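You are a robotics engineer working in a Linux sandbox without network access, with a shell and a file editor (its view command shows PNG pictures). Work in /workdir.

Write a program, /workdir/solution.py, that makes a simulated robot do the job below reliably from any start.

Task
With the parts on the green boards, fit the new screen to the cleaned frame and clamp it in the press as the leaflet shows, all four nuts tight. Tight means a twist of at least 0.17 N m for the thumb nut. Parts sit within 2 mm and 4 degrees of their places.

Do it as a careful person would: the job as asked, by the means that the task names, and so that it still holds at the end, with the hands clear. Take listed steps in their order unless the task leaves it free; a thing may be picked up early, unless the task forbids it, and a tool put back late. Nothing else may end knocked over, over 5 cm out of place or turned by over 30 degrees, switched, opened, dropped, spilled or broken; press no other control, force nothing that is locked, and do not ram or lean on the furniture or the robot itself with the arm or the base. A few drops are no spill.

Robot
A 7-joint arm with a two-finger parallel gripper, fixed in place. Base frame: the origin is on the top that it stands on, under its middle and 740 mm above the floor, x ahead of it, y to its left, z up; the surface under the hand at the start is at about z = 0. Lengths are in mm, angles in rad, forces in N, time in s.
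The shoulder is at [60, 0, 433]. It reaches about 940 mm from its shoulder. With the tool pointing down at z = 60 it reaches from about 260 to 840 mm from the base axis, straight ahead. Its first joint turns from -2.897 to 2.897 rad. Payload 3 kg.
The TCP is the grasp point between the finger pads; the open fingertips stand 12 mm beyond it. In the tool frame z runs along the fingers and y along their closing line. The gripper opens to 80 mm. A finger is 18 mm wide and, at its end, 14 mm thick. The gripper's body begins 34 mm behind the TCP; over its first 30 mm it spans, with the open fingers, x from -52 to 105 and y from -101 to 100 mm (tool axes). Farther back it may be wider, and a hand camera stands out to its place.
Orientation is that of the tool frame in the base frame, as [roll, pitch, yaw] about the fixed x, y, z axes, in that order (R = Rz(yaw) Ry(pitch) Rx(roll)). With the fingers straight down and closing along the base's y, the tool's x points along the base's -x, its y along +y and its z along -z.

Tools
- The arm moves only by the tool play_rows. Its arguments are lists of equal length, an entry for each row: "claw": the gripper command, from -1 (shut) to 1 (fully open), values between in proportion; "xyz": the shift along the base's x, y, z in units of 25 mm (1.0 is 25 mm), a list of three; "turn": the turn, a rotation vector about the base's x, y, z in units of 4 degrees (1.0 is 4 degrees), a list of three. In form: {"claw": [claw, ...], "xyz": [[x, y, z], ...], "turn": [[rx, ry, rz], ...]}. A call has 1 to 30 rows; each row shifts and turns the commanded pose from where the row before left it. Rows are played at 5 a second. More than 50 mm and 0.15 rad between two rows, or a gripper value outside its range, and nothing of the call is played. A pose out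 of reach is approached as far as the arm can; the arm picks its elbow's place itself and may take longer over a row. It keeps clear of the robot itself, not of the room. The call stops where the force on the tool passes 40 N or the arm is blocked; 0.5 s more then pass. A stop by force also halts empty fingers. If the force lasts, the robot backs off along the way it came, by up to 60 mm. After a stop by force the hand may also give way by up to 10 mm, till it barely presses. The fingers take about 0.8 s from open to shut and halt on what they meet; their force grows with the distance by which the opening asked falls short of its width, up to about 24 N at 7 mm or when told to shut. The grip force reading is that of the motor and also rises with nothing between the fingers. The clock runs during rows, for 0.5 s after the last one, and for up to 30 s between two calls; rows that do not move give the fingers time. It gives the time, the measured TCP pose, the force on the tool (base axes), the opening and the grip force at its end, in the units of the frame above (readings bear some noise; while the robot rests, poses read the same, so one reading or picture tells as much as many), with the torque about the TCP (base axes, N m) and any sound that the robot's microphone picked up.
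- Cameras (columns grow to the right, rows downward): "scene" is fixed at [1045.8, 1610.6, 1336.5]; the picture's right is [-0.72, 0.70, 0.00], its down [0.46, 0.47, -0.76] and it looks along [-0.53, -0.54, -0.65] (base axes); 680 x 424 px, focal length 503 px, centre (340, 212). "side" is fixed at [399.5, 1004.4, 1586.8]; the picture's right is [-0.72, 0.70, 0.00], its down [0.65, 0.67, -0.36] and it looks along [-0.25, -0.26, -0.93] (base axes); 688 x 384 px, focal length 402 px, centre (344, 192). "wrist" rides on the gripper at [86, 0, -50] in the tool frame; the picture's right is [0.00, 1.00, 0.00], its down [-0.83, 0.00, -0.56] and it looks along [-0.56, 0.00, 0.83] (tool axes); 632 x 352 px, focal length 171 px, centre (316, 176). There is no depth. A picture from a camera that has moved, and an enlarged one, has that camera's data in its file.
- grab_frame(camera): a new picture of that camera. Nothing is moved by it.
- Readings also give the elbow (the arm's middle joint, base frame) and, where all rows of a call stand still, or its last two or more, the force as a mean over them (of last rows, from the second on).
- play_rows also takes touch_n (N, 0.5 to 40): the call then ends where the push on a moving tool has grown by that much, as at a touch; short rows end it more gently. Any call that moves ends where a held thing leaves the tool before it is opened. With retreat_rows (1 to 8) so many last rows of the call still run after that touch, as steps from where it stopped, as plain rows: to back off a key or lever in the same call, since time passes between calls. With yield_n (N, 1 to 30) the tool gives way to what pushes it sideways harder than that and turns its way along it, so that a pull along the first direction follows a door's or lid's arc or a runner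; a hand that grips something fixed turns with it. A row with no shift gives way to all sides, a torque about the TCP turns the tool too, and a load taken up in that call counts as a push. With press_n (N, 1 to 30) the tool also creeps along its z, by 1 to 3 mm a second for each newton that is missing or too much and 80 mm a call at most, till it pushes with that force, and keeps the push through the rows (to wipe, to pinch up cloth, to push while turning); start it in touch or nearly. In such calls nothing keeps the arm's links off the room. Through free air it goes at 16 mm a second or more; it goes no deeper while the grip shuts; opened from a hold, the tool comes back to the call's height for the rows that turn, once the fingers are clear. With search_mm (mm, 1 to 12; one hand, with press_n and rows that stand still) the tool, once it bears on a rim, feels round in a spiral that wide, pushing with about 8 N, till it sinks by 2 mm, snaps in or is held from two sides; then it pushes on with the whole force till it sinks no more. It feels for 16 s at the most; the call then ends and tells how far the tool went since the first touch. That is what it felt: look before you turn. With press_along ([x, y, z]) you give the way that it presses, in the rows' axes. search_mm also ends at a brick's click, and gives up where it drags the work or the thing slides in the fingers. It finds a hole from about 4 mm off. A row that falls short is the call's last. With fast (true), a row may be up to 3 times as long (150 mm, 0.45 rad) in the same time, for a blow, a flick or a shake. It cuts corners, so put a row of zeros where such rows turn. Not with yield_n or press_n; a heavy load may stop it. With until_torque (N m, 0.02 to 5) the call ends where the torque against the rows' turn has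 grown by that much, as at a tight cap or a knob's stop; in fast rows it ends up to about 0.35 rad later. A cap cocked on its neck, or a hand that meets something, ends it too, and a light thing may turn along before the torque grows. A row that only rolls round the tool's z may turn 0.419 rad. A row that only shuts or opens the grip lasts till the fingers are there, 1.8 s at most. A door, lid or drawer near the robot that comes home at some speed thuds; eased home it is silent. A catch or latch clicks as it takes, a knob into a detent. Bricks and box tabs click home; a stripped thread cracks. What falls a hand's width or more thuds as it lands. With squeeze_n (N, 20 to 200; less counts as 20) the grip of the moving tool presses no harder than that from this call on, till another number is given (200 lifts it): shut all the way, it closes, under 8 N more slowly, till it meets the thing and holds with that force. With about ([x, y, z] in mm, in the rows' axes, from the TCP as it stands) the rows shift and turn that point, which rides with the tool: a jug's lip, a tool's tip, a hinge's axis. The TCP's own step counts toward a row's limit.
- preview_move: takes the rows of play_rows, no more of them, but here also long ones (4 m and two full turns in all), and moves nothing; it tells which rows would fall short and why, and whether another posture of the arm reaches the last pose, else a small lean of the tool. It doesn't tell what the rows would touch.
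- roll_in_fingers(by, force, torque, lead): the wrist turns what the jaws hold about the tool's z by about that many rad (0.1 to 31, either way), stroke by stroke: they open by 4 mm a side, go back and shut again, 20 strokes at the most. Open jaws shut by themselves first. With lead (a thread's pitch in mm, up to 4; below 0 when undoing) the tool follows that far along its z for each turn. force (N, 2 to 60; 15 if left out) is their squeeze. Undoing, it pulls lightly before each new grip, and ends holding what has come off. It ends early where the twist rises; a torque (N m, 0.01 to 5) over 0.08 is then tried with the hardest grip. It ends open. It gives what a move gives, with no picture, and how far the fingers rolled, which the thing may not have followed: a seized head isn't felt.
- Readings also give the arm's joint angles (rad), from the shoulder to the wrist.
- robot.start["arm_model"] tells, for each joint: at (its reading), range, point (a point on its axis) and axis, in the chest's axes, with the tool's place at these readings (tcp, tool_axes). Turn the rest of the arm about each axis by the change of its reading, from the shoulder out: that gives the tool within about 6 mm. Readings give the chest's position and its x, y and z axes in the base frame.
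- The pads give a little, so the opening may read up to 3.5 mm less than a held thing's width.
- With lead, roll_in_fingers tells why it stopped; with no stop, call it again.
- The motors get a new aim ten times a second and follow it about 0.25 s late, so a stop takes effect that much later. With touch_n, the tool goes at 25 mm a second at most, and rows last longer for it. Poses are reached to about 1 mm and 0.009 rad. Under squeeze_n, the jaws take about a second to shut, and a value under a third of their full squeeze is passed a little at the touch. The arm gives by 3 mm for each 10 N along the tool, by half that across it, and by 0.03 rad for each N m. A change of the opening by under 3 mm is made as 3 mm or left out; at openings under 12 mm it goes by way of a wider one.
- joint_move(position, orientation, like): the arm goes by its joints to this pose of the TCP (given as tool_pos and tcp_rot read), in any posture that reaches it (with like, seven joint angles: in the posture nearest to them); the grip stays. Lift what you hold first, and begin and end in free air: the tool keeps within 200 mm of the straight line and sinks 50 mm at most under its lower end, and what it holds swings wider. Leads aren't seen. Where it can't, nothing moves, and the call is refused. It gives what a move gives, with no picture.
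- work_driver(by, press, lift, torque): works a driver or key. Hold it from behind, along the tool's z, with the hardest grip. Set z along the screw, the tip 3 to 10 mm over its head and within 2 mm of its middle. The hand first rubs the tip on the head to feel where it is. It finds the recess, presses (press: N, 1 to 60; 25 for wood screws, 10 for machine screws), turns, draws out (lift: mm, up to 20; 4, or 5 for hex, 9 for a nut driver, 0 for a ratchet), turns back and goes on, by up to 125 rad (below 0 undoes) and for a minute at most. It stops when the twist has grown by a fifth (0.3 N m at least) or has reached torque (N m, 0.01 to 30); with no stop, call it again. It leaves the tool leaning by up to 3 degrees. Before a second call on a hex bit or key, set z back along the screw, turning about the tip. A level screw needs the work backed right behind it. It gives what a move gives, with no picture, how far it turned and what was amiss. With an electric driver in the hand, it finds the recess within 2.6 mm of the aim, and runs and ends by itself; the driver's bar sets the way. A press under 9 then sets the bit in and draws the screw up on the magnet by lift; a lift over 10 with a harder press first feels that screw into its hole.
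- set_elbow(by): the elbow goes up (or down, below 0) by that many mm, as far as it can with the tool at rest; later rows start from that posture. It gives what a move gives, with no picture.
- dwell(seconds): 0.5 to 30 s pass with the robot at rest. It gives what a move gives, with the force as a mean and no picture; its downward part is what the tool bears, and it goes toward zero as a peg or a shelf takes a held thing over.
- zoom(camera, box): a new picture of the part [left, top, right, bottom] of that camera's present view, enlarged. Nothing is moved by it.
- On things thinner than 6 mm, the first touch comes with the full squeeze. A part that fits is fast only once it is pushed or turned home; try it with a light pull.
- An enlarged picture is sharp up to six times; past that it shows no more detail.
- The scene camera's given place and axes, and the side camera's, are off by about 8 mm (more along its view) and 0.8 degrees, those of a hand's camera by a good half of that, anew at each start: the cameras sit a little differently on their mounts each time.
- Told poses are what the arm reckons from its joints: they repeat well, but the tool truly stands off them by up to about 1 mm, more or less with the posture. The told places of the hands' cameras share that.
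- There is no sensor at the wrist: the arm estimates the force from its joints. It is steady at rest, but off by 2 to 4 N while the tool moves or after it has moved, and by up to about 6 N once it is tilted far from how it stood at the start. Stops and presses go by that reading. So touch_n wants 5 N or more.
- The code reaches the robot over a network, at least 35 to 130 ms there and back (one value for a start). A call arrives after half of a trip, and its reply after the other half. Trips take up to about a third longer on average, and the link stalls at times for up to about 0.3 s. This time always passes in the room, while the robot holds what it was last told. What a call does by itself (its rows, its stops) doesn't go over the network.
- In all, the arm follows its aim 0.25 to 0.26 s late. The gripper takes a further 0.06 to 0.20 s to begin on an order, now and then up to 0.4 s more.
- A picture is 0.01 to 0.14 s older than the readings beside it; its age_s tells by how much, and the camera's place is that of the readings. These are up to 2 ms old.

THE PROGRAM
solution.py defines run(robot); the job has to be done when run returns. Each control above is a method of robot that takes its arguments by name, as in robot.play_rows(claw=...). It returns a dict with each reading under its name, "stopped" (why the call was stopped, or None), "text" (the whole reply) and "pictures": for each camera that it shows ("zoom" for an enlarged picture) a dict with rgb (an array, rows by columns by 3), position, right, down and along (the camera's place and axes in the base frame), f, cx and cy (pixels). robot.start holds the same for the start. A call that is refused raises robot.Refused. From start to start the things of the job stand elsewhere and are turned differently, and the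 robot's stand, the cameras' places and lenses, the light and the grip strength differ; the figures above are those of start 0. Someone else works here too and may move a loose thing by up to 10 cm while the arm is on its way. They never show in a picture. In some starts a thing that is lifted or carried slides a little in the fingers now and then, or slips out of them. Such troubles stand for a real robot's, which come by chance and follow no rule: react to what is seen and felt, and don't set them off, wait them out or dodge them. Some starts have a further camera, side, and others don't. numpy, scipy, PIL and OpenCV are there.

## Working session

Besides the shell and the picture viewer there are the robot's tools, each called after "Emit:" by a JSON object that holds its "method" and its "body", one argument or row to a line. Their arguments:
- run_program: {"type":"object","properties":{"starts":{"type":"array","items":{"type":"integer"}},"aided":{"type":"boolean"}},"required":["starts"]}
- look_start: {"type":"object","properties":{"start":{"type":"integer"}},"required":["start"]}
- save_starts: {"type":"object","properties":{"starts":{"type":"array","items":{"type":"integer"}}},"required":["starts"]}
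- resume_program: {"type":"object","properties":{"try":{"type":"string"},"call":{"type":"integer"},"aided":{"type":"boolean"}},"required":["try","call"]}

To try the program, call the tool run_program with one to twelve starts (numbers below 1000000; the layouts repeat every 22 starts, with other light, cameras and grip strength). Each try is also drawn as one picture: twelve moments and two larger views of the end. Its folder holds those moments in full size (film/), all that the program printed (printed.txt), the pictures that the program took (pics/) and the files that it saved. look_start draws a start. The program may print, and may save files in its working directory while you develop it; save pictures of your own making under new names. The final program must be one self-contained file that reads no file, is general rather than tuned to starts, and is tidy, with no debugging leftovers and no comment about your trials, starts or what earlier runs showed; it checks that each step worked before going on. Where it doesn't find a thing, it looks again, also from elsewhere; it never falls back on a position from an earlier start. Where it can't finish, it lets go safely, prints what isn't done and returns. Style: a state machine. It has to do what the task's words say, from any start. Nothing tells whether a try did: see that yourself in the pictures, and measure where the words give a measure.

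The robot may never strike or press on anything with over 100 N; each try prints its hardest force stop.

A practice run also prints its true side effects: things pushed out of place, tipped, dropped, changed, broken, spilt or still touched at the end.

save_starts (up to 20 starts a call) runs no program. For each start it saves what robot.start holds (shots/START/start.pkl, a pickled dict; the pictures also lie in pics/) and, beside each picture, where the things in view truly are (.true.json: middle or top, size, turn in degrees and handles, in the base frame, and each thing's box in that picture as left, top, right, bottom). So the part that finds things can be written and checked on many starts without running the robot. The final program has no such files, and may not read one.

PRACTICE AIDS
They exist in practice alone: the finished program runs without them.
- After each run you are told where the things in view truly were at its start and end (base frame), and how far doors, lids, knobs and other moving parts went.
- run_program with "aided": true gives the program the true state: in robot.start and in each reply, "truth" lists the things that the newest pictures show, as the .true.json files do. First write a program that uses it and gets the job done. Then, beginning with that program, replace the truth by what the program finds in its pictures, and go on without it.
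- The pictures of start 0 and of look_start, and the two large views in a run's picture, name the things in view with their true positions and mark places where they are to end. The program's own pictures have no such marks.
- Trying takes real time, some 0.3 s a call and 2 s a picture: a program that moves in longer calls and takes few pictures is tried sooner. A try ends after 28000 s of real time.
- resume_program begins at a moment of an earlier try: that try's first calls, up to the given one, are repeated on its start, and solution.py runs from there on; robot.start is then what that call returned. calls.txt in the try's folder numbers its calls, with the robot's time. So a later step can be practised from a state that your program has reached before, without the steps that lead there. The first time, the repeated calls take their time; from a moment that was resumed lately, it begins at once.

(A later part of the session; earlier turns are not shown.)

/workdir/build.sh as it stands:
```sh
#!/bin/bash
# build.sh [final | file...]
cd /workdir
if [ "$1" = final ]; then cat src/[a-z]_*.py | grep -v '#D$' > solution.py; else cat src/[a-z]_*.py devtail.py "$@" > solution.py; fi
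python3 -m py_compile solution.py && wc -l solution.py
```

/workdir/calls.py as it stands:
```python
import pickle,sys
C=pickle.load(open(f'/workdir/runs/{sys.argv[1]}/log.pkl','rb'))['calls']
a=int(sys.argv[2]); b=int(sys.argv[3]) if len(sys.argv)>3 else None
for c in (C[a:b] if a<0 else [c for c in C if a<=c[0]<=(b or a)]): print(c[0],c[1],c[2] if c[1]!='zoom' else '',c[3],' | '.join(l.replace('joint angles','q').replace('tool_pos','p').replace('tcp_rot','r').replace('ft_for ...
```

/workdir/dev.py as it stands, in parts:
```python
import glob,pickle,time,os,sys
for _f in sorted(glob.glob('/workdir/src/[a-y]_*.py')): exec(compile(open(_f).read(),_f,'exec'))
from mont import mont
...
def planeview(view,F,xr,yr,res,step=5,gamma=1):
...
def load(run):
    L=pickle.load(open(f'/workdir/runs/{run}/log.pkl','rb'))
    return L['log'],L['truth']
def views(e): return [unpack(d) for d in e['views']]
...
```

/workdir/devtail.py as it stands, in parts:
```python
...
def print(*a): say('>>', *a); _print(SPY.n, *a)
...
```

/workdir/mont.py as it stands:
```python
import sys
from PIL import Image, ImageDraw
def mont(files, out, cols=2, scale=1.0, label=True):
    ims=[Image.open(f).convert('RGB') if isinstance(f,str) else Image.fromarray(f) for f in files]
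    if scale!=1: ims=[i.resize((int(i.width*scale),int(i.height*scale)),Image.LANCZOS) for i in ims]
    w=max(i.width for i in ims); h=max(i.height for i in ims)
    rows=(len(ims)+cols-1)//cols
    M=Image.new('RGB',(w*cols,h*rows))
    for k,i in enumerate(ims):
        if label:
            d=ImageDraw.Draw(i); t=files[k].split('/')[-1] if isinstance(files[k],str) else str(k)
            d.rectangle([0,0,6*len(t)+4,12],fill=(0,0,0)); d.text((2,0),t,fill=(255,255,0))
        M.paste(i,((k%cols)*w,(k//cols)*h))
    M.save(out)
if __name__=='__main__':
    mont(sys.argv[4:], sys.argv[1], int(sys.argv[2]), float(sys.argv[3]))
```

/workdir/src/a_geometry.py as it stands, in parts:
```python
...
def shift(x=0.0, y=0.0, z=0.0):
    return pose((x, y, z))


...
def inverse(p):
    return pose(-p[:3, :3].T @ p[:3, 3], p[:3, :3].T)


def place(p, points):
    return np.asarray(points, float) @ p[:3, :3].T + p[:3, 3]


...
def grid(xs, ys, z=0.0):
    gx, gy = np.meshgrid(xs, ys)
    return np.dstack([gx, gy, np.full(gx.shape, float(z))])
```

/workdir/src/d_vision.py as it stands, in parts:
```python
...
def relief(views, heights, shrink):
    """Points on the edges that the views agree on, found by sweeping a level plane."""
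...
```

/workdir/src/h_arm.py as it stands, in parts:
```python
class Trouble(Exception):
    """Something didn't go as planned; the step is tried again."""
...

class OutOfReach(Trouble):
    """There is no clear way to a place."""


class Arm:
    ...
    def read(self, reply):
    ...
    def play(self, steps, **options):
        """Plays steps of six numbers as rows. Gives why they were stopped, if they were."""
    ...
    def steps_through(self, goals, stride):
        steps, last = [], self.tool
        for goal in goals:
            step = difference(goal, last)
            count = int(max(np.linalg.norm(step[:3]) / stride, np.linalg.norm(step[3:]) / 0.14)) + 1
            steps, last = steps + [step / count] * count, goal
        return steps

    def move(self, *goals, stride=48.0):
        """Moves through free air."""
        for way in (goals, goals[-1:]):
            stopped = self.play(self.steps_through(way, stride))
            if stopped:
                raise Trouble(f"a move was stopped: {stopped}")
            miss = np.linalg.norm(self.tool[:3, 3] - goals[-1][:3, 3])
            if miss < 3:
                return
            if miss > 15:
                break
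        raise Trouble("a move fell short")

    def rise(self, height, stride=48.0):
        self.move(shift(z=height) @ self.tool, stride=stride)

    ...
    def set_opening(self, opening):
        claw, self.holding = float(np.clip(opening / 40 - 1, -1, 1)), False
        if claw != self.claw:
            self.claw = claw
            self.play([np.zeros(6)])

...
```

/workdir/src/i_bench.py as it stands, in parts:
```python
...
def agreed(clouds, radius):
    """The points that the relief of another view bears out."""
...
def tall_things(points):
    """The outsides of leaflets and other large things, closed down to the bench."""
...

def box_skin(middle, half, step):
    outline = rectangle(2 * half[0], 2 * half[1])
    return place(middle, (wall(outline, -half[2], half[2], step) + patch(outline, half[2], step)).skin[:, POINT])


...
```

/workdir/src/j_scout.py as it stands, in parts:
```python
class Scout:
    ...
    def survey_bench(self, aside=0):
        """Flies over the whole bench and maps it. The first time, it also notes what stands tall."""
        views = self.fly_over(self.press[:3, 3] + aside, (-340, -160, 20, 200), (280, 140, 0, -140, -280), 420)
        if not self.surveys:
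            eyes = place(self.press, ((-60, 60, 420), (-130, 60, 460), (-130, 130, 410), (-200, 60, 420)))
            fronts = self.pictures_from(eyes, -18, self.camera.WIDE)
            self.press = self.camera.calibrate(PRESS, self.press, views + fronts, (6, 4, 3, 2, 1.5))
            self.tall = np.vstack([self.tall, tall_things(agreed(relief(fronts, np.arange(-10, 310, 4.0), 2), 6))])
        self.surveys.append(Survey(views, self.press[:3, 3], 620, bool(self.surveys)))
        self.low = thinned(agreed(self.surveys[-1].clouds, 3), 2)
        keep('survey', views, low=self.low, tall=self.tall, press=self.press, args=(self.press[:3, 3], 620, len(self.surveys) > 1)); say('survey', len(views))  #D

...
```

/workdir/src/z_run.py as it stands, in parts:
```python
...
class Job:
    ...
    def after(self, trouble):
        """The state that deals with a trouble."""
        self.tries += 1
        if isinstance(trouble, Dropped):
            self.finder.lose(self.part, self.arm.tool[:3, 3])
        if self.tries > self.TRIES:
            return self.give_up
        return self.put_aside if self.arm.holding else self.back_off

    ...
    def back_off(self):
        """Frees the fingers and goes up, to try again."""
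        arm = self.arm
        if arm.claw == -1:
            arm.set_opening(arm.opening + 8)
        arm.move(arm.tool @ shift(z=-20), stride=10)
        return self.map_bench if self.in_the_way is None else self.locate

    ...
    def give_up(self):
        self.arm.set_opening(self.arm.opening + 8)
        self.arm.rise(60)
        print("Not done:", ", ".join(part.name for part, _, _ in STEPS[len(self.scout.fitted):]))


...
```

Emit:
{"method": "run_program", "body": {
  "starts": [5,2,12,17],
  "aided": true
}}

```text
start 5: the program ran to its end; ended at 84 s after 87 calls; force stops 1, the hardest at 40 N; side effects: none; picture: runs/023_start5/film.png
truly, at the start (base frame, mm): cleaned phone frame middle [628.0, 414.0, 17.0], turned -147.0 degrees; earpiece middle [258.0, 57.0, 15.0], turned -135.0 degrees; replacement screen middle [670.0, 348.0, 14.0], turned -147.0 degrees; pressure pad middle [429.0, -40.0, 17.0], turned -45.0 degrees; press plate middle [707.0, 312.0, 30.0], turned -172.0 degrees; end stop middle [364.0, 153.0, 9.0], turned 46.0 degrees; end stop middle [400.0, -107.0, 14.0], turned 50.0 degrees; stop sleeve middle [303.0, -36.0, 13.0], turned -152.0 degrees; stop sleeve middle [361.0, -54.0, 13.0], turned 92.0 degrees; stop sleeve middle [504.0, 40.0, 8.0], turned 105.0 degrees; thumb nut middle [214.0, 284.0, 8.0], turned 83.0 degrees; thumb nut middle [201.0, -17.0, 13.0], turned 42.0 degrees; thumb nut middle [348.0, 255.0, 8.0], turned 90.0 degrees; thumb nut middle [281.0, 199.0, 8.0], turned -43.0 degrees
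truly, at the end (base frame, mm): cleaned phone frame middle [628.0, 414.0, 17.0], turned -147.0 degrees; replacement screen middle [670.0, 348.0, 14.0], turned -147.0 degrees; pressure pad middle [429.0, -40.0, 17.0], turned -45.0 degrees; press plate middle [707.0, 312.0, 30.0], turned -172.0 degrees; end stop middle [364.0, 153.0, 9.0], turned 46.0 degrees; end stop middle [400.0, -107.0, 14.0], turned 50.0 degrees; stop sleeve middle [592.0, 59.0, 8.0], turned 108.0 degrees; stop sleeve middle [303.0, -36.0, 13.0], turned -152.0 degrees; stop sleeve middle [361.0, -54.0, 13.0], turned 92.0 degrees; stop sleeve middle [504.0, 40.0, 8.0], turned 105.0 degrees; thumb nut middle [201.0, -17.0, 13.0], turned 42.0 degrees; thumb nut middle [348.0, 255.0, 8.0], turned 90.0 degrees; thumb nut middle [281.0, 199.0, 8.0], turned -43.0 degrees; camera glass middle [283.0, -233.0, 15.0], turned -135.0 degrees; leaflet middle [257.0, -490.0, 133.0], turned -135.0 degrees; board cover plate middle [245.0, -165.0, 14.0], turned -135.0 degrees
39 Trouble: a move was stopped: stopped in row 4: the arm was blocked (hand on something outside); the commanded pose is now the measured one
79 Trouble: a move was stopped: stopped in row 4: the force on the tool passed its limit at 40 N (the readings are from after the stop); the commanded pose is now the measured one
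80 Trouble: a move was stopped: stopped in row 2: the arm was blocked (hand on something outside); the commanded pose is now the measured one
81 Trouble: a move was stopped: stopped in row 2: the arm was blocked (hand on something outside); the commanded pose is now the measured one
82 Trouble: a move was stopped: stopped in row 2: the arm was blocked (hand on something outside); the commanded pose is now the measured one
83 Trouble: a move was stopped: stopped in row 2: the arm was blocked (hand on something outside); the commanded pose is now the measured one
84 Trouble: a move was stopped: stopped in row 2: the arm was blocked (hand on something outside); the commanded pose is now the measured one
85 Trouble: a move was stopped: stopped in row 2: the arm was blocked (hand on something outside); the commanded pose is now the measured one
86 Trouble: a move was stopped: stopped in row 2: the arm was blocked (hand on something outside); the commanded pose is now the measured one
87 Not done: end stop, end stop, frame, fingerprint reader, earpiece, selfie camera, screen, pad, sleeve, sleeve, sleeve, sleeve, plate, thumb nut, thumb nut, thumb nut, thumb nut
calls 87 cpu 2 t 84.1

start 2: the program ran to its end; ended at 41 s after 46 calls; force stops 1, the hardest at 40 N; side effects: none; picture: runs/023_start2/film.png
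truly, at the start (base frame, mm): cleaned phone frame middle [215.0, 680.0, 17.0], turned -93.0 degrees; selfie camera middle [190.0, 216.0, 15.0], turned -90.0 degrees; earpiece middle [190.0, 166.0, 15.0], turned -90.0 degrees; fingerprint reader middle [331.0, 22.0, 7.0], turned 2.0 degrees; replacement screen middle [293.0, 676.0, 15.0], turned -93.0 degrees; pressure pad middle [380.0, 220.0, 17.0], turned 0.0 degrees; press plate middle [347.0, 728.0, 30.0], turned -53.0 degrees; end stop middle [374.0, 429.0, 9.0], turned 52.0 degrees; end stop middle [312.0, 127.0, 14.0], turned 79.0 degrees; stop sleeve middle [199.0, 310.0, 8.0], turned 19.0 degrees; stop sleeve middle [207.0, 79.0, 13.0], turned 64.0 degrees; stop sleeve middle [403.0, 362.0, 8.0], turned -135.0 degrees; stop sleeve middle [418.0, 316.0, 8.0], turned -116.0 degrees; thumb nut middle [405.0, 541.0, 8.0], turned -21.0 degrees; thumb nut middle [521.0, 126.0, 8.0], turned -90.0 degrees; thumb nut middle [182.0, 366.0, 8.0], turned 55.0 degrees
truly, at the end (base frame, mm): cleaned phone frame middle [215.0, 680.0, 17.0], turned -93.0 degrees; fingerprint reader middle [331.0, 22.0, 7.0], turned 2.0 degrees; replacement screen middle [293.0, 676.0, 15.0], turned -93.0 degrees; pressure pad middle [380.0, 220.0, 17.0], turned 0.0 degrees; press plate middle [347.0, 728.0, 30.0], turned -53.0 degrees; end stop middle [374.0, 429.0, 9.0], turned 52.0 degrees; end stop middle [312.0, 127.0, 14.0], turned 79.0 degrees; stop sleeve middle [199.0, 310.0, 8.0], turned 19.0 degrees; stop sleeve middle [207.0, 79.0, 13.0], turned 64.0 degrees; stop sleeve middle [403.0, 362.0, 8.0], turned -135.0 degrees; stop sleeve middle [418.0, 316.0, 8.0], turned -116.0 degrees; thumb nut middle [405.0, 541.0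, 8.0], turned -21.0 degrees; thumb nut middle [521.0, 126.0, 8.0], turned -90.0 degrees; thumb nut middle [182.0, 366.0, 8.0], turned 55.0 degrees; thumb nut middle [114.0, 419.0, 8.0], turned 139.0 degrees; camera glass middle [423.0, -46.0, 15.0], turned -94.0 degrees
36 Trouble: a move was stopped: stopped in row 4: the force on the tool passed its limit at 40 N (the readings are from after the stop); the commanded pose is now the measured one
37 Trouble: a move was stopped: stopped in row 2: the arm was blocked (hand on something outside); the commanded pose is now the measured one
38 Trouble: a move was stopped: stopped in row 2: the arm was blocked (hand on something outside); the commanded pose is now the measured one
39 Trouble: a move was stopped: stopped in row 2: the arm was blocked (hand on something outside); the commanded pose is now the measured one
40 Trouble: a move was stopped: stopped in row 2: the arm was blocked (hand on something outside); the commanded pose is now the measured one
41 Trouble: a move was stopped: stopped in row 2: the arm was blocked (hand on something outside); the commanded pose is now the measured one
42 Trouble: a move was stopped: stopped in row 2: the arm was blocked (hand on something outside); the commanded pose is now the measured one
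43 Trouble: a move was stopped: stopped in row 2: the arm was blocked (hand on something outside); the commanded pose is now the measured one
44 Trouble: a move was stopped: stopped in row 2: the arm was blocked (hand on something outside); the commanded pose is now the measured one
45 Trouble: a move was stopped: stopped in row 2: the arm was blocked; the commanded pose is now the measured one
46 Not done: end stop, end stop, frame, fingerprint reader, earpiece, selfie camera, screen, pad, sleeve, sleeve, sleeve, sleeve, plate, thumb nut, thumb nut, thumb nut, thumb nut
calls 46 cpu 1 t 41.5

start 12: the program ran to its end; ended at 85 s after 92 calls; force stops 0; side effects: none; picture: runs/023_start12/film.png
truly, at the start (base frame, mm): cleaned phone frame middle [684.0, 544.0, 17.0], turned -144.0 degrees; selfie camera middle [364.0, 234.0, 15.0], turned -135.0 degrees; fingerprint reader middle [433.0, 81.0, 7.0], turned -124.0 degrees; replacement screen middle [730.0, 481.0, 14.0], turned -144.0 degrees; pressure pad middle [500.0, 101.0, 17.0], turned -45.0 degrees; press plate middle [782.0, 454.0, 30.0], turned -29.0 degrees; end stop middle [438.0, 196.0, 14.0], turned 46.0 degrees; end stop middle [568.0, -23.0, 9.0], turned 166.0 degrees; stop sleeve middle [475.0, 369.0, 8.0], turned -140.0 degrees; stop sleeve middle [599.0, 135.0, 8.0], turned 79.0 degrees; stop sleeve middle [410.0, 301.0, 8.0], turned -56.0 degrees; thumb nut middle [390.0, 418.0, 8.0], turned -73.0 degrees; thumb nut middle [532.0, 401.0, 8.0], turned -97.0 degrees; thumb nut middle [621.0, 176.0, 8.0], turned -59.0 degrees; thumb nut middle [343.0, 87.0, 13.0], turned 91.0 degrees; wide green parts board middle [412.0, 115.0, 7.0], turned -135.0 degrees
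truly, at the end (base frame, mm): cleaned phone frame middle [684.0, 544.0, 17.0], turned -144.0 degrees; fingerprint reader middle [433.0, 81.0, 7.0], turned -124.0 degrees; replacement screen middle [730.0, 481.0, 14.0], turned -144.0 degrees; pressure pad middle [500.0, 101.0, 17.0], turned -45.0 degrees; press plate middle [782.0, 454.0, 30.0], turned -29.0 degrees; end stop middle [438.0, 196.0, 14.0], turned 46.0 degrees; end stop middle [568.0, -23.0, 9.0], turned 166.0 degrees; stop sleeve middle [475.0, 369.0, 8.0], turned -140.0 degrees; stop sleeve middle [599.0, 135.0, 8.0], turned 79.0 degrees; stop sleeve middle [410.0, 301.0, 8.0], turned -56.0 degrees; thumb nut middle [390.0, 418.0, 8.0], turned -73.0 degrees; thumb nut middle [532.0, 401.0, 8.0], turned -97.0 degrees; thumb nut middle [621.0, 176.0, 8.0], turned -59.0 degrees; thumb nut middle [343.0, 87.0, 13.0], turned 91.0 degrees; camera glass middle [354.0, -92.0, 15.0], turned -135.0 degrees; leaflet middle [328.0, -349.0, 133.0], turned -135.0 degrees
39 Trouble: a move was stopped: stopped in row 4: the arm was blocked (hand on something outside); the commanded pose is now the measured one
84 Trouble: a move was stopped: stopped in row 4: the arm was blocked (hand on something outside); the commanded pose is now the measured one
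85 Trouble: a move was stopped: stopped in row 2: the arm was blocked (hand on something outside); the commanded pose is now the measured one
86 Trouble: a move was stopped: stopped in row 2: the arm was blocked (hand on something outside); the commanded pose is now the measured one
87 Trouble: a move was stopped: stopped in row 2: the arm was blocked (hand on something outside); the commanded pose is now the measured one
88 Trouble: a move was stopped: stopped in row 2: the arm was blocked (hand on something outside); the commanded pose is now the measured one
89 Trouble: a move was stopped: stopped in row 2: the arm was blocked (hand on something outside); the commanded pose is now the measured one
90 Trouble: a move was stopped: stopped in row 2: the arm was blocked (hand on something outside); the commanded pose is now the measured one
91 Trouble: a move was stopped: stopped in row 2: the arm was blocked (hand on something outside); the commanded pose is now the measured one
92 Not done: end stop, end stop, frame, fingerprint reader, earpiece, selfie camera, screen, pad, sleeve, sleeve, sleeve, sleeve, plate, thumb nut, thumb nut, thumb nut, thumb nut
calls 92 cpu 2 t 85.2

start 17: the program ran to its end; ended at 48 s after 50 calls; force stops 2, the hardest at 40 N; side effects: none; picture: runs/023_start17/film.png
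truly, at the start (base frame, mm): cleaned phone frame middle [130.0, 732.0, 17.0], turned -79.0 degrees; replacement screen middle [206.0, 748.0, 14.0], turned -79.0 degrees; pressure pad middle [391.0, 321.0, 17.0], turned 0.0 degrees; press plate middle [291.0, 803.0, 29.0], turned 112.0 degrees; end stop middle [259.0, 250.0, 14.0], turned 33.0 degrees; end stop middle [445.0, 209.0, 14.0], turned -174.0 degrees; stop sleeve middle [137.0, 524.0, 8.0], turned 129.0 degrees; stop sleeve middle [81.0, 364.0, 8.0], turned 134.0 degrees; thumb nut middle [126.0, 297.0, 8.0], turned -46.0 degrees; thumb nut middle [144.0, 441.0, 8.0], turned -23.0 degrees; thumb nut middle [423.0, 540.0, 8.0], turned -56.0 degrees; thumb nut middle [400.0, 446.0, 8.0], turned -136.0 degrees
truly, at the end (base frame, mm): cleaned phone frame middle [130.0, 732.0, 17.0], turned -79.0 degrees; replacement screen middle [206.0, 748.0, 14.0], turned -79.0 degrees; pressure pad middle [391.0, 321.0, 17.0], turned 0.0 degrees; press plate middle [291.0, 803.0, 29.0], turned 112.0 degrees; end stop middle [259.0, 250.0, 14.0], turned 33.0 degrees; end stop middle [445.0, 209.0, 14.0], turned -174.0 degrees; stop sleeve middle [428.0, 595.0, 8.0], turned -151.0 degrees; stop sleeve middle [137.0, 524.0, 8.0], turned 129.0 degrees; stop sleeve middle [81.0, 364.0, 8.0], turned 134.0 degrees; stop sleeve middle [402.0, 490.0, 8.0], turned 142.0 degrees; thumb nut middle [126.0, 297.0, 8.0], turned -46.0 degrees; thumb nut middle [144.0, 441.0, 8.0], turned -23.0 degrees; thumb nut middle [423.0, 540.0, 8.0], turned -56.0 degrees; thumb nut middle [400.0, 446.0, 8.0], turned -136.0 degrees; camera glass middle [415.0, 85.0, 15.0], turned -90.0 degrees; leaflet middle [579.0, -115.0, 133.0], turned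 -90.0 degrees
38 Trouble: a move was stopped: stopped in row 4: the force on the tool passed its limit at 40 N (the readings are from after the stop); the commanded pose is now the measured one
39 Trouble: a move was stopped: stopped in row 2: the arm was blocked (hand on something outside); the commanded pose is now the measured one
40 Trouble: a move was stopped: stopped in row 2: the arm was blocked (hand on something outside); the commanded pose is now the measured one
41 Trouble: a move was stopped: stopped in row 2: the arm was blocked (hand on something outside); the commanded pose is now the measured one
42 Trouble: a move was stopped: stopped in row 2: the arm was blocked (hand on something outside); the commanded pose is now the measured one
43 Trouble: a move was stopped: stopped in row 2: the arm was blocked (hand on something outside); the commanded pose is now the measured one
44 Trouble: a move was stopped: stopped in row 2: the arm was blocked (hand on something outside); the commanded pose is now the measured one
45 Trouble: a move was stopped: stopped in row 2: the arm was blocked (hand on something outside); the commanded pose is now the measured one
46 Trouble: a move was stopped: stopped in row 2: the arm was blocked (hand on something outside); the commanded pose is now the measured one
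47 Trouble: a move was stopped: stopped in row 2: the force on the tool passed its limit at 40 N (the readings are from after the stop); the commanded pose is now the measured one
48 Trouble: a move was stopped: stopped in row 2: the arm was blocked (hand on something outside); the commanded pose is now the measured one
49 Trouble: a move was stopped: stopped in row 2: the arm was blocked; the commanded pose is now the measured one
50 Not done: end stop, end stop, frame, fingerprint reader, earpiece, selfie camera, screen, pad, sleeve, sleeve, sleeve, sleeve, plate, thumb nut, thumb nut, thumb nut, thumb nut
calls 50 cpu 2 t 47.5
```

```bash
cd /workdir && python3 calls.py 023_start2 1 12 | cut -c1-330; python3 calls.py 023_start2 30 38 | cut -c1-420
```

```text
1 zoom  0 
2 play_rows {} 2 t: 1.7 | p: [313.2, 369.4, 400.6] | r: [-3.142, 0.0, 3.14] | F: [0.6, 1.3, -0.5] | opening: 79.9 | finger_force: 0.2 | q: [0.932, -0.264, 0.037, 2.443, 0.012, 0.962, 0.962]
3 joint_move {'position': [314.3541312725532, 371.0824628732484, 430.0], 'orientation': [-3.141592653589793, -0.2094395102393194, -2.172048928881031], 'like': [0.9695726779974402, -0.16601675955791284, 8.652776199698021e-06, 2.2264240555536863, 2.0351950740698922e-05, 1.2904302688177312, 8.391217452086947e-05]} 0 t: 3.8 | p: [31
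4 zoom  0 
5 zoom  0 
6 play_rows {} 14 t: 7.6 | p: [105.2, 296.2, 336.1] | r: [-3.141, -0.44, 3.142] | F: [0.2, 1.5, -2.0] | opening: 79.9 | finger_force: 0.1 | q: [1.084, -0.559, 0.133, 2.864, 0.546, 1.079, 0.866]
7 zoom  0 
8 play_rows {} 4 t: 9.0 | p: [67.4, 426.5, 334.8] | r: [-3.14, -0.438, -3.136] | F: [1.3, -0.3, -1.5] | opening: 79.9 | finger_force: 0.1 | q: [1.14, -0.175, 0.272, 2.531, 0.599, 0.953, 1.005]
9 zoom  0 
10 play_rows {} 5 t: 10.7 | p: [67.8, 606.8, 336.7] | r: [3.141, -0.438, -3.135] | F: [1.9, 1.4, -1.6] | opening: 79.9 | finger_force: 0.1 | q: [1.208, 0.323, 0.264, 1.92, 0.421, 1.007, 1.208]
11 zoom  0 
12 play_rows {} 4 t: 12.1 | p: [207.7, 607.5, 335.2] | r: [3.137, -0.433, -3.131] | F: [0.0, 1.7, -1.7] | opening: 79.9 | finger_force: 0.0 | q: [1.058, 0.417, 0.192, 1.759, 0.365, 1.145, 1.047]
30 play_rows {} 4 t: 27.9 | p: [487.8, 430.3, 335.3] | r: [3.138, -0.436, -3.136] | F: [1.3, 1.4, -1.9] | opening: 79.9 | finger_force: 0.1 | q: [0.738, 0.469, -0.044, 1.635, 0.3, 1.389, 0.586]
31 zoom  0 
32 play_rows {} 5 t: 29.5 | p: [489.0, 248.5, 335.3] | r: [3.135, -0.434, -3.137] | F: [0.4, 1.7, -2.4] | opening: 79.9 | finger_force: 0.1 | q: [0.585, 0.183, -0.134, 2.051, 0.22, 1.311, 0.344]
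33 zoom  0 
34 play_rows {} 5 t: 31.2 | p: [489.8, 68.8, 336.2] | r: [-3.138, -0.435, -3.137] | F: [0.5, 1.3, -2.0] | opening: 79.9 | finger_force: 0.2 | q: [0.407, 0.042, -0.271, 2.231, 0.063, 1.304, 0.098]
35 zoom  0 
36 play_rows {} 4 t: 32.5 | p: [554.3, 71.8, 336.2] | r: [-3.136, -0.437, -3.136] | F: [1.1, -0.3, -2.0] | opening: 79.9 | finger_force: 0.1 | q: [0.38, 0.227, -0.269, 1.99, 0.098, 1.37, 0.059] | the wrist leant on something, up to 95 N | hardest press of base, trunk or arm so far: 59 N | stopped in row 4: the force on the tool passed its limit at 40 N (the readings are from after the stop); the commanded pose is now
37 play_rows {} 3 t: 33.4 | p: [553.6, 71.7, 336.5] | r: [-3.135, -0.44, -3.138] | F: [0.8, -0.6, -1.1] | opening: 79.9 | finger_force: 0.0 | q: [0.38, 0.225, -0.269, 1.99, 0.098, 1.374, 0.059] | the wrist leant on something, up to 40 N | hardest press of base, trunk or arm so far: 59 N | stopped in row 2: the arm was blocked (hand on something outside); the commanded pose is now the measured one
38 play_rows {} 2 t: 34.2 | p: [552.8, 71.7, 336.9] | r: [-3.135, -0.442, -3.138] | F: [0.7, -0.1, -0.7] | opening: 79.9 | finger_force: 0.1 | q: [0.38, 0.225, -0.269, 1.99, 0.098, 1.377, 0.059] | the wrist leant on something, up to 38 N | hardest press of base, trunk or arm so far: 59 N | stopped in row 2: the arm was blocked (hand on something outside); the commanded pose is now the measured one
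```

View /workdir/runs/023_start2/film.png

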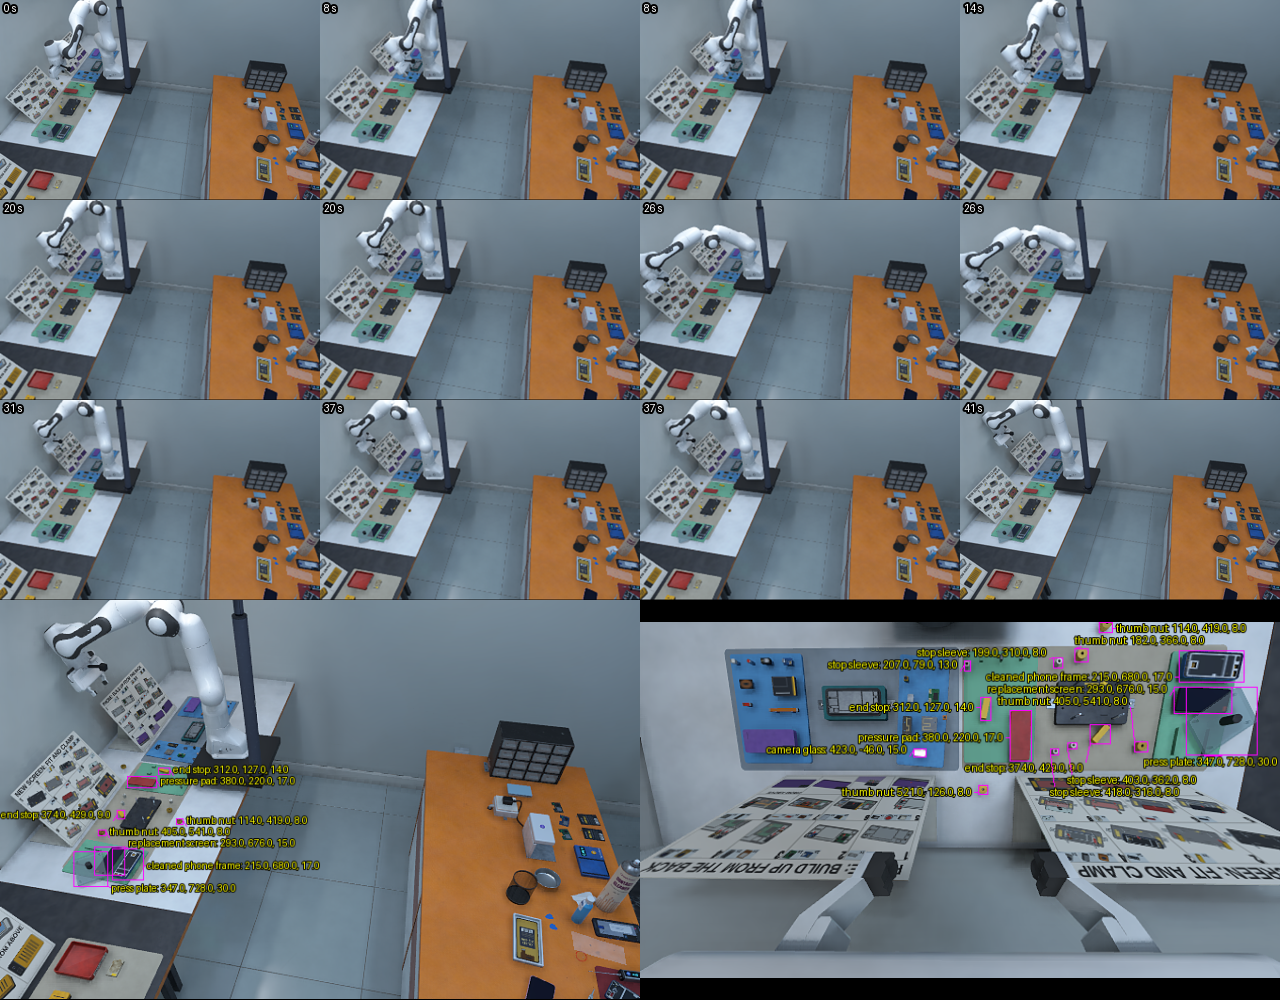

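```bash
cd /workdir && cat > t.py <<'EOF'
exec(open('dev.py').read())
ims=[]
for run in ('014_start4','014_start13','014_start19'):
    L,T=load(run); print([ (e['tag'],len(e['views']),[k for k in e if k not in('tag','views')]) for e in L[:3]])
EOF
python3 t.py; ls runs/023_start2/pics | head -50 | tr '\n' ' '; cat runs/023_start2/pics/*zoom.json | head -30
```

```text
[('survey', 16, ['low', 'tall', 'press']), ('press', 6, ['press', 'mount']), ('fingers', 2, [])]
[('survey', 16, ['low', 'tall', 'press']), ('press', 6, ['press', 'mount']), ('fingers', 2, [])]
[('survey', 16, ['low', 'tall', 'press']), ('press', 6, ['press', 'mount']), ('fingers', 2, [])]
000_scene.json 000_scene.png 000_side.json 000_side.png 000_wrist.json 000_wrist.png 001_zoom.json 001_zoom.png 004_zoom.json 004_zoom.png 005_zoom.json 005_zoom.png 008_zoom.json 008_zoom.png 010_zoom.json 010_zoom.png 012_zoom.json 012_zoom.png 014_zoom.json 014_zoom.png 017_zoom.json 017_zoom.png 019_zoom.json 019_zoom.png 021_zoom.json 021_zoom.png 023_zoom.json 023_zoom.png 026_zoom.json 026_zoom.png 028_zoom.json 028_zoom.png 030_zoom.json 030_zoom.png 033_zoom.json 033_zoom.png 035_zoom.json 035_zoom.png 037_zoom.json 037_zoom.png 040_zoom.json 040_zoom.png {"position": [227.4, 370.9, 376.1], "right": [-0.0004, 1.0, 0.001], "down": [0.8271, -0.0002, 0.5619], "along": [0.5619, 0.0011, -0.8271], "f": 230.3, "cx": 319.9, "cy": 115.1, "age_s": 0.033}{"position": [273.7, 310.8, 497.2], "right": [-0.8259, 0.5638, -0.0005], "down": [0.5208, 0.7631, 0.3826], "along": [0.2162, 0.3158, -0.9239], "f": 211.2, "cx": 316.0, "cy": 217.2, "age_s": 0.054}{"position": [273.6, 310.9, 497.2], "right": [-0.8252, 0.5648, -0.0009], "down": [0.5216, 0.7626, 0.3826], "along": [0.2168, 0.3153, -0.9239], "f": 707.7, "cx": 257.7, "cy": 352.4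, "age_s": 0.024}{"position": [49.4, 296.6, 418.7], "right": [-0.0009, 1.0, 0.0016], "down": [0.9875, 0.0006, 0.1576], "along": [0.1576, 0.0017, -0.9875], "f": 346.1, "cx": 316.0, "cy": 265.0, "age_s": 0.052}{"position": [11.7, 426.6, 417.6], "right": [-0.0074, 1.0, 0.0017], "down": [0.9873, 0.0071, 0.1583], "along": [0.1583, 0.0028, -0.9874], "f": 346.1, "cx": 316.0, "cy": 265.0, "age_s": 0.032}{"position": [12.3, 606.8, 418.7], "right": [-0.0064, 1.0, 0.0015], "down": [0.9875, 0.0061, 0.1578], "along": [0.1578, 0.0025, -0.9875], "f": 346.1, "cx": 316.0, "cy": 265.0, "age_s": 0.048}{"position": [151.8, 606.9, 417.2], "right": [-0.0074, 1.0, 0.007], "down": [0.9865, 0.0062, 0.1641], "along": [0.164, 0.008, -0.9864], "f": 346.1, "cx": 316.0, "cy": 265.0, "age_s": 0.03}{"position": [152.1, 427.0, 418.2], "right": [-0.002, 1.0, 0.0046], "down": [0.9871, 0.0012, 0.1601], "along": [0.1601, 0.0049, -0.9871], "f": 346.1, "cx": 316.0, "cy": 265.0, "age_s": 0.056}{"position": [157.7, 257.9, 417.7], "right": [-0.0033, 1.0, -0.0006], "down": [0.987, 0.0034, 0.1609], "along": [0.1609, -0.0001, -0.987], "f": 346.1, "cx": 316.0, "cy": 265.0, "age_s": 0.055}{"position": [278.1, 122.7, 418.6], "right": [-0.0029, 1.0, 0.0009], "down": [0.9873, 0.0027, 0.1593], "along": [0.1593, 0.0014, -0.9873], "f": 346.1, "cx": 316.0, "cy": 265.0, "age_s": 0.048}{"position": [295.8, 69.0, 418.3], "right": [-0.0115, 0.9999, 0.0015], "down": [0.9869, 0.0112, 0.1609], "along": [0.1609, 0.0033, -0.9869], "f": 346.1, "cx": 316.0, "cy": 265.0, "age_s": 0.031}{"position": [292.8, 249.3, 417.7], "right": [-0.0053, 0.9999, -0.0077], "down": [0.987, 0.0065, 0.1609], "along": [0.161, -0.0067, -0.987], "f": 346.1, "cx": 316.0, "cy": 265.0, "age_s": 0.023}{"position": [292.5, 427.4, 418.0], "right": [-0.0029, 1.0,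 0.0053], "down": [0.987, 0.0021, 0.1607], "along": [0.1607, 0.0057, -0.987], "f": 346.1, "cx": 316.0, "cy": 265.0, "age_s": 0.032}{"position": [291.0, 608.3, 418.2], "right": [-0.0036, 1.0, 0.0024], "down": [0.9869, 0.0031, 0.1616], "along": [0.1616, 0.0029, -0.9869], "f": 346.1, "cx": 316.0, "cy": 265.0, "age_s": 0.025}{"position": [419.8, 591.7, 418.3], "right": [-0.0033, 1.0, 0.0054], "down": [0.9871, 0.0024, 0.1603], "along": [0.1603, 0.0059, -0.9871], "f": 346.1, "cx": 316.0, "cy": 265.0, "age_s": 0.044}{"position": [431.6, 430.6, 417.6], "right": [-0.0033, 1.0, 0.0046], "down": [0.9871, 0.0026, 0.1604], "along": [0.1603, 0.0051, -0.9871], "f": 346.1, "cx": 316.0, "cy": 265.0, "age_s": 0.03}{"position": [432.9, 248.7, 417.9], "right": [-0.0026, 1.0, 0.0074], "down": [0.9869, 0.0014, 0.1615], "along": [0.1615, 0.0077, -0.9868], "f": 346.1, "cx": 316.0, "cy": 265.0, "age_s": 0.056}{"position": [434.1, 69.2, 418.9], "right": [-0.0063, 1.0, -0.0025], "down": [0.9868, 0.0066, 0.1622], "along": [0.1622, -0.0015, -0.9868], "f": 346.1, "cx": 316.0, "cy": 265.0, "age_s": 0.048}
```

```bash
cd /workdir && cat > t.py <<'EOF'
exec(open('dev.py').read())
ims=[]
for run in sorted(glob.glob('runs/014_*')):
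    L,T=load(run[5:]); e=L[0]; P=L[1]['press']; V=views(e)
    t=place(inverse(P),e['tall']); t=t[(t[:,1]<-100)]; l=place(inverse(P),e['low'])
    mine=t[abs(t[:,0])<200]
    print(run,'tall y',t[:,1].min(),mine[:,1].min(),mine[:,1].max(),'z',mine[:,2].max(),'low y',np.percentile(l[abs(l[:,2]+12)<6,1],(0.1,1,99,99.9)),'x',np.percentile(l[abs(l[:,2]+12)<6,0],(0.1,1,99,99.9)))
    if run[-2:] in('t4','13','19'):
        v=V[-2]; ims.append(planeview(v,P@shift(z=-12),(-650,500),(-520,350),2.0,100))
mont(ims,'v/a.png',3,0.8,label=False)
EOF
python3 t.py
```

```text
runs/014_start11 tall y -346.84777334180956 -346.84777334180956 -192.40289706301715 z 246.0653249617378 low y [-175.06 -167.99  226.8   282.86] x [-537.99 -512.61  334.96  435.12]
runs/014_start13 tall y -339.0634531091364 -338.5737225844364 -183.74270508033334 z 245.8845229251277 low y [-185.8  -166.66  255.15  262.43] x [-538.52 -515.42  344.08  360.11]
runs/014_start18 tall y -344.5236913103363 -339.62174907958354 -176.3375606004848 z 252.65241144734821 low y [-174.76 -163.76  179.16  235.22] x [-536.98 -512.84  362.87  437.  ]
runs/014_start19 tall y -339.95257363396286 -338.6816243636707 -175.33366057782217 z 252.71781086013263 low y [-173.93 -163.51  171.73  295.2 ] x [-539.79 -518.07  429.48  438.74]
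runs/014_start4 tall y -353.0669417812096 -353.0639147788172 -179.7943757468584 z 252.67547338780045 low y [-180.87 -179.11  195.35  209.1 ] x [-545.76 -535.78  385.13  409.78]
runs/014_start6 tall y -350.52292551530877 -350.471735475639 -191.70882105350628 z 246.10450609391458 low y [-175.53 -165.62  206.81  216.35] x [-537.23 -524.23  332.98  339.7 ]
runs/014_start7 tall y -346.90821189851357 -346.90821189851357 -173.67252489545655 z 245.4753891564171 low y [-174.86 -164.88  232.46  243.19] x [-543.94 -536.84  335.56  435.94]
runs/014_start9 tall y -347.924004117826 -346.6812433976136 -198.14922158761323 z 245.4352890592724 low y [-179.61 -176.96  217.88  222.44] x [-546.08 -540.44  335.66  337.72]
```

View /workdir/v/a.png

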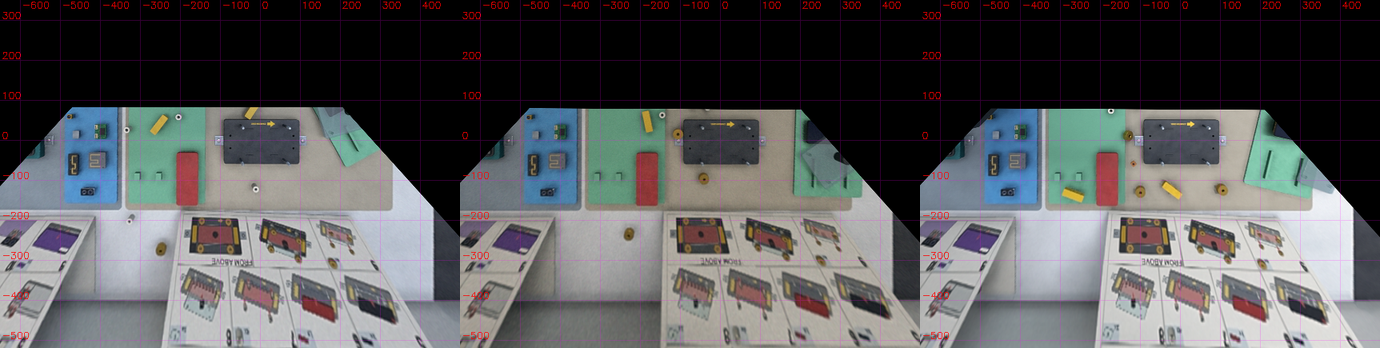

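```bash
cd /workdir && python3 - <<'EOF'
def sub(p,a,b):
    p='/workdir/src/'+p; s=open(p).read(); assert s.count(a)==1,(p,a,s.count(a)); open(p,'w').write(s.replace(a,b))
sub('j_scout.py',"(280, 140, 0, -140, -280), 420)","(290, 150, 10, -130), 420)")
sub('j_scout.py',"""            self.tall = np.vstack([self.tall, tall_things(agreed(relief(fronts, np.arange(-10, 310, 4.0), 2), 6))])
""","""            things = tall_things(agreed(relief(fronts, np.arange(-10, 310, 4.0), 2), 6))
            self.tall = np.vstack([self.tall, things, back_wall(self.press, things)])
""")
sub('i_bench.py','''def box_skin(''','''def back_wall(press, things):
    """The wall that runs along the bench, taken to be close behind the things that stand on it."""
    behind = place(inverse(press), things)[:, 1].min(initial=-300) - 45
    return place(press, grid(np.arange(-700, 600, 20), np.arange(20, 760, 20), behind).reshape(-1, 3)[:, [0, 2, 1]])


def box_skin(''')
sub('h_arm.py','''        """Moves through free air."""
        for way in (goals, goals[-1:]):
            stopped = self.play(self.steps_through(way, stride))
            if stopped:
                raise Trouble(f"a move was stopped: {stopped}")
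''','''        """Moves through free air. If something is in the way, it backs away from that."""
        for way in (goals, goals[-1:]):
            steps = self.steps_through(way, stride)
            ends = self.tool[:3, 3] + np.cumsum(steps, 0)[:, :3]
            stopped = self.play(steps)
            if stopped:
                last = steps[np.linalg.norm(ends - self.tool[:3, 3], axis=1).argmin()]
                self.play([-last * min(1, 20 / (np.linalg.norm(last[:3]) + 1e-6))])
                raise Blocked(f"a move was {stopped}")
''')
sub('h_arm.py','''class OutOfReach''','''class Blocked(Trouble):
    """The hand has met something where the way was thought to be free."""


class OutOfReach''')
sub('z_run.py',"        self.tries += 1\n        if isinstance","        self.tries += 3 if isinstance(trouble, Blocked) else 1\n        if isinstance")
sub('z_run.py',"        arm.move(arm.tool @ shift(z=-20), stride=10)\n","        if arm.tool[2, 3] < 90:\n            arm.move(arm.tool @ shift(z=-20), stride=10)\n")
sub('z_run.py',"        self.arm.set_opening(self.arm.opening + 8)\n        self.arm.rise(60)\n","        self.arm.set_opening(self.arm.opening + 8)\n        self.arm.rise(max(130 - self.arm.tool[2, 3], 0))\n")
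EOF
cat > ed.py <<'EOF'
def sub(p,a,b):
    import glob
    p=glob.glob('/workdir/src/'+p+'*')[0] if '.' not in p else p; s=open(p).read(); assert s.count(a)==1,(p,a,s.count(a)); open(p,'w').write(s.replace(a,b))
EOF
./build.sh
```

```text
2017 solution.py
```

Emit:
{"method": "run_program", "body": {
  "starts": [5,2],
  "aided": true
}}

```text
start 5: the program ran to its end; ended at 436 s after 308 calls; force stops 0; side effects: none; picture: runs/024_start5/film.png
truly, at the start (base frame, mm): cleaned phone frame middle [628.0, 414.0, 17.0], turned -147.0 degrees; earpiece middle [258.0, 57.0, 15.0], turned -135.0 degrees; replacement screen middle [670.0, 348.0, 14.0], turned -147.0 degrees; pressure pad middle [429.0, -40.0, 17.0], turned -45.0 degrees; press plate middle [707.0, 312.0, 30.0], turned -172.0 degrees; end stop middle [364.0, 153.0, 9.0], turned 46.0 degrees; end stop middle [400.0, -107.0, 14.0], turned 50.0 degrees; stop sleeve middle [303.0, -36.0, 13.0], turned -152.0 degrees; stop sleeve middle [361.0, -54.0, 13.0], turned 92.0 degrees; stop sleeve middle [504.0, 40.0, 8.0], turned 105.0 degrees; thumb nut middle [214.0, 284.0, 8.0], turned 83.0 degrees; thumb nut middle [201.0, -17.0, 13.0], turned 42.0 degrees; thumb nut middle [348.0, 255.0, 8.0], turned 90.0 degrees; thumb nut middle [281.0, 199.0, 8.0], turned -43.0 degrees
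truly, at the end (base frame, mm): cleaned phone frame middle [496.0, 149.0, 16.0], turned -135.0 degrees; replacement screen middle [670.0, 348.0, 14.0], turned -147.0 degrees; pressure pad middle [429.0, -40.0, 17.0], turned -45.0 degrees; press plate middle [454.0, 476.0, 16.0], turned -180.0 degrees; end stop middle [549.0, 203.0, 14.0], turned 45.0 degrees; end stop middle [441.0, 95.0, 14.0], turned -135.0 degrees; stop sleeve middle [592.0, 59.0, 8.0], turned 108.0 degrees; thumb nut middle [348.0, 255.0, 8.0], turned 90.0 degrees; narrow green parts board middle [682.0, 330.0, 7.0], turned -147.0 degrees; leaflet middle [710.0, -38.0, 133.0], turned -135.0 degrees; scrap tray middle [887.0, 711.0, 12.0], turned -135.0 degrees
= self.examine(part, where[:3, 3])
  File "solution.py", line 1587, in examine
    views = self.scout.inspect(point, part.large, yaws)
  File "solution.py", line 1348, in inspect
    for tool in self.viewpoints(target, 190 if large else 160, yaws):
                ~~~~~~~~~~~~~~~^^^^^^^^^^^^^^^^^^^^^^^^^^^^^^^^^^^^^
  File "solution.py", line 1331, in viewpoints
    yaws or now + np.arange(0, 360, 30), patterns, (0, 0.45, -0.45), (1, 1.25, 1.6, 2.2)):
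    ^^^^^^^^^^^^^^^^^^^^^^^^^^^^^^^^^^^
ValueError: The truth value of an array with more than one element is ambiguous. Use a.any() or a.all()

calls 308 cpu 282 t 436.3

start 2: the program ran to its end; ended at 238 s after 138 calls; force stops 0; side effects: none; picture: runs/024_start2/film.png
truly, at the start (base frame, mm): cleaned phone frame middle [215.0, 680.0, 17.0], turned -93.0 degrees; selfie camera middle [190.0, 216.0, 15.0], turned -90.0 degrees; earpiece middle [190.0, 166.0, 15.0], turned -90.0 degrees; fingerprint reader middle [331.0, 22.0, 7.0], turned 2.0 degrees; replacement screen middle [293.0, 676.0, 15.0], turned -93.0 degrees; pressure pad middle [380.0, 220.0, 17.0], turned 0.0 degrees; press plate middle [347.0, 728.0, 30.0], turned -53.0 degrees; end stop middle [374.0, 429.0, 9.0], turned 52.0 degrees; end stop middle [312.0, 127.0, 14.0], turned 79.0 degrees; stop sleeve middle [199.0, 310.0, 8.0], turned 19.0 degrees; stop sleeve middle [207.0, 79.0, 13.0], turned 64.0 degrees; stop sleeve middle [403.0, 362.0, 8.0], turned -135.0 degrees; stop sleeve middle [418.0, 316.0, 8.0], turned -116.0 degrees; thumb nut middle [405.0, 541.0, 8.0], turned -21.0 degrees; thumb nut middle [521.0, 126.0, 8.0], turned -90.0 degrees; thumb nut middle [182.0, 366.0, 8.0], turned 55.0 degrees
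truly, at the end (base frame, mm): cleaned phone frame middle [215.0, 680.0, 17.0], turned -93.0 degrees; replacement screen middle [293.0, 676.0, 15.0], turned -93.0 degrees; pressure pad middle [380.0, 220.0, 17.0], turned 0.0 degrees; press plate middle [347.0, 728.0, 30.0], turned -53.0 degrees; end stop middle [374.0, 429.0, 9.0], turned 52.0 degrees; end stop middle [312.0, 127.0, 14.0], turned 79.0 degrees; thumb nut middle [405.0, 541.0, 8.0], turned -21.0 degrees; thumb nut middle [521.0, 126.0, 8.0], turned -90.0 degrees; thumb nut middle [182.0, 366.0, 8.0], turned 55.0 degrees; thumb nut middle [114.0, 419.0, 8.0], turned 139.0 degrees; narrow green parts board middle [315.0, 675.0, 7.0], turned -93.0 degrees; leaflet middle [579.0, 425.0, 133.0], turned -90.0 degrees
69 Trouble: there is no way to take hold of the plate
99 Trouble: there is no way to take hold of the plate
131 Trouble: there is no way to take hold of the plate
= self.examine(part, where[:3, 3])
  File "solution.py", line 1587, in examine
    views = self.scout.inspect(point, part.large, yaws)
  File "solution.py", line 1348, in inspect
    for tool in self.viewpoints(target, 190 if large else 160, yaws):
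                ~~~~~~~~~~~~~~~^^^^^^^^^^^^^^^^^^^^^^^^^^^^^^^^^^^^^
  File "solution.py", line 1331, in viewpoints
    yaws or now + np.arange(0, 360, 30), patterns, (0, 0.45, -0.45), (1, 1.25, 1.6, 2.2)):
    ^^^^^^^^^^^^^^^^^^^^^^^^^^^^^^^^^^^
ValueError: The truth value of an array with more than one element is ambiguous. Use a.any() or a.all()

calls 138 cpu 327 t 238.1
```

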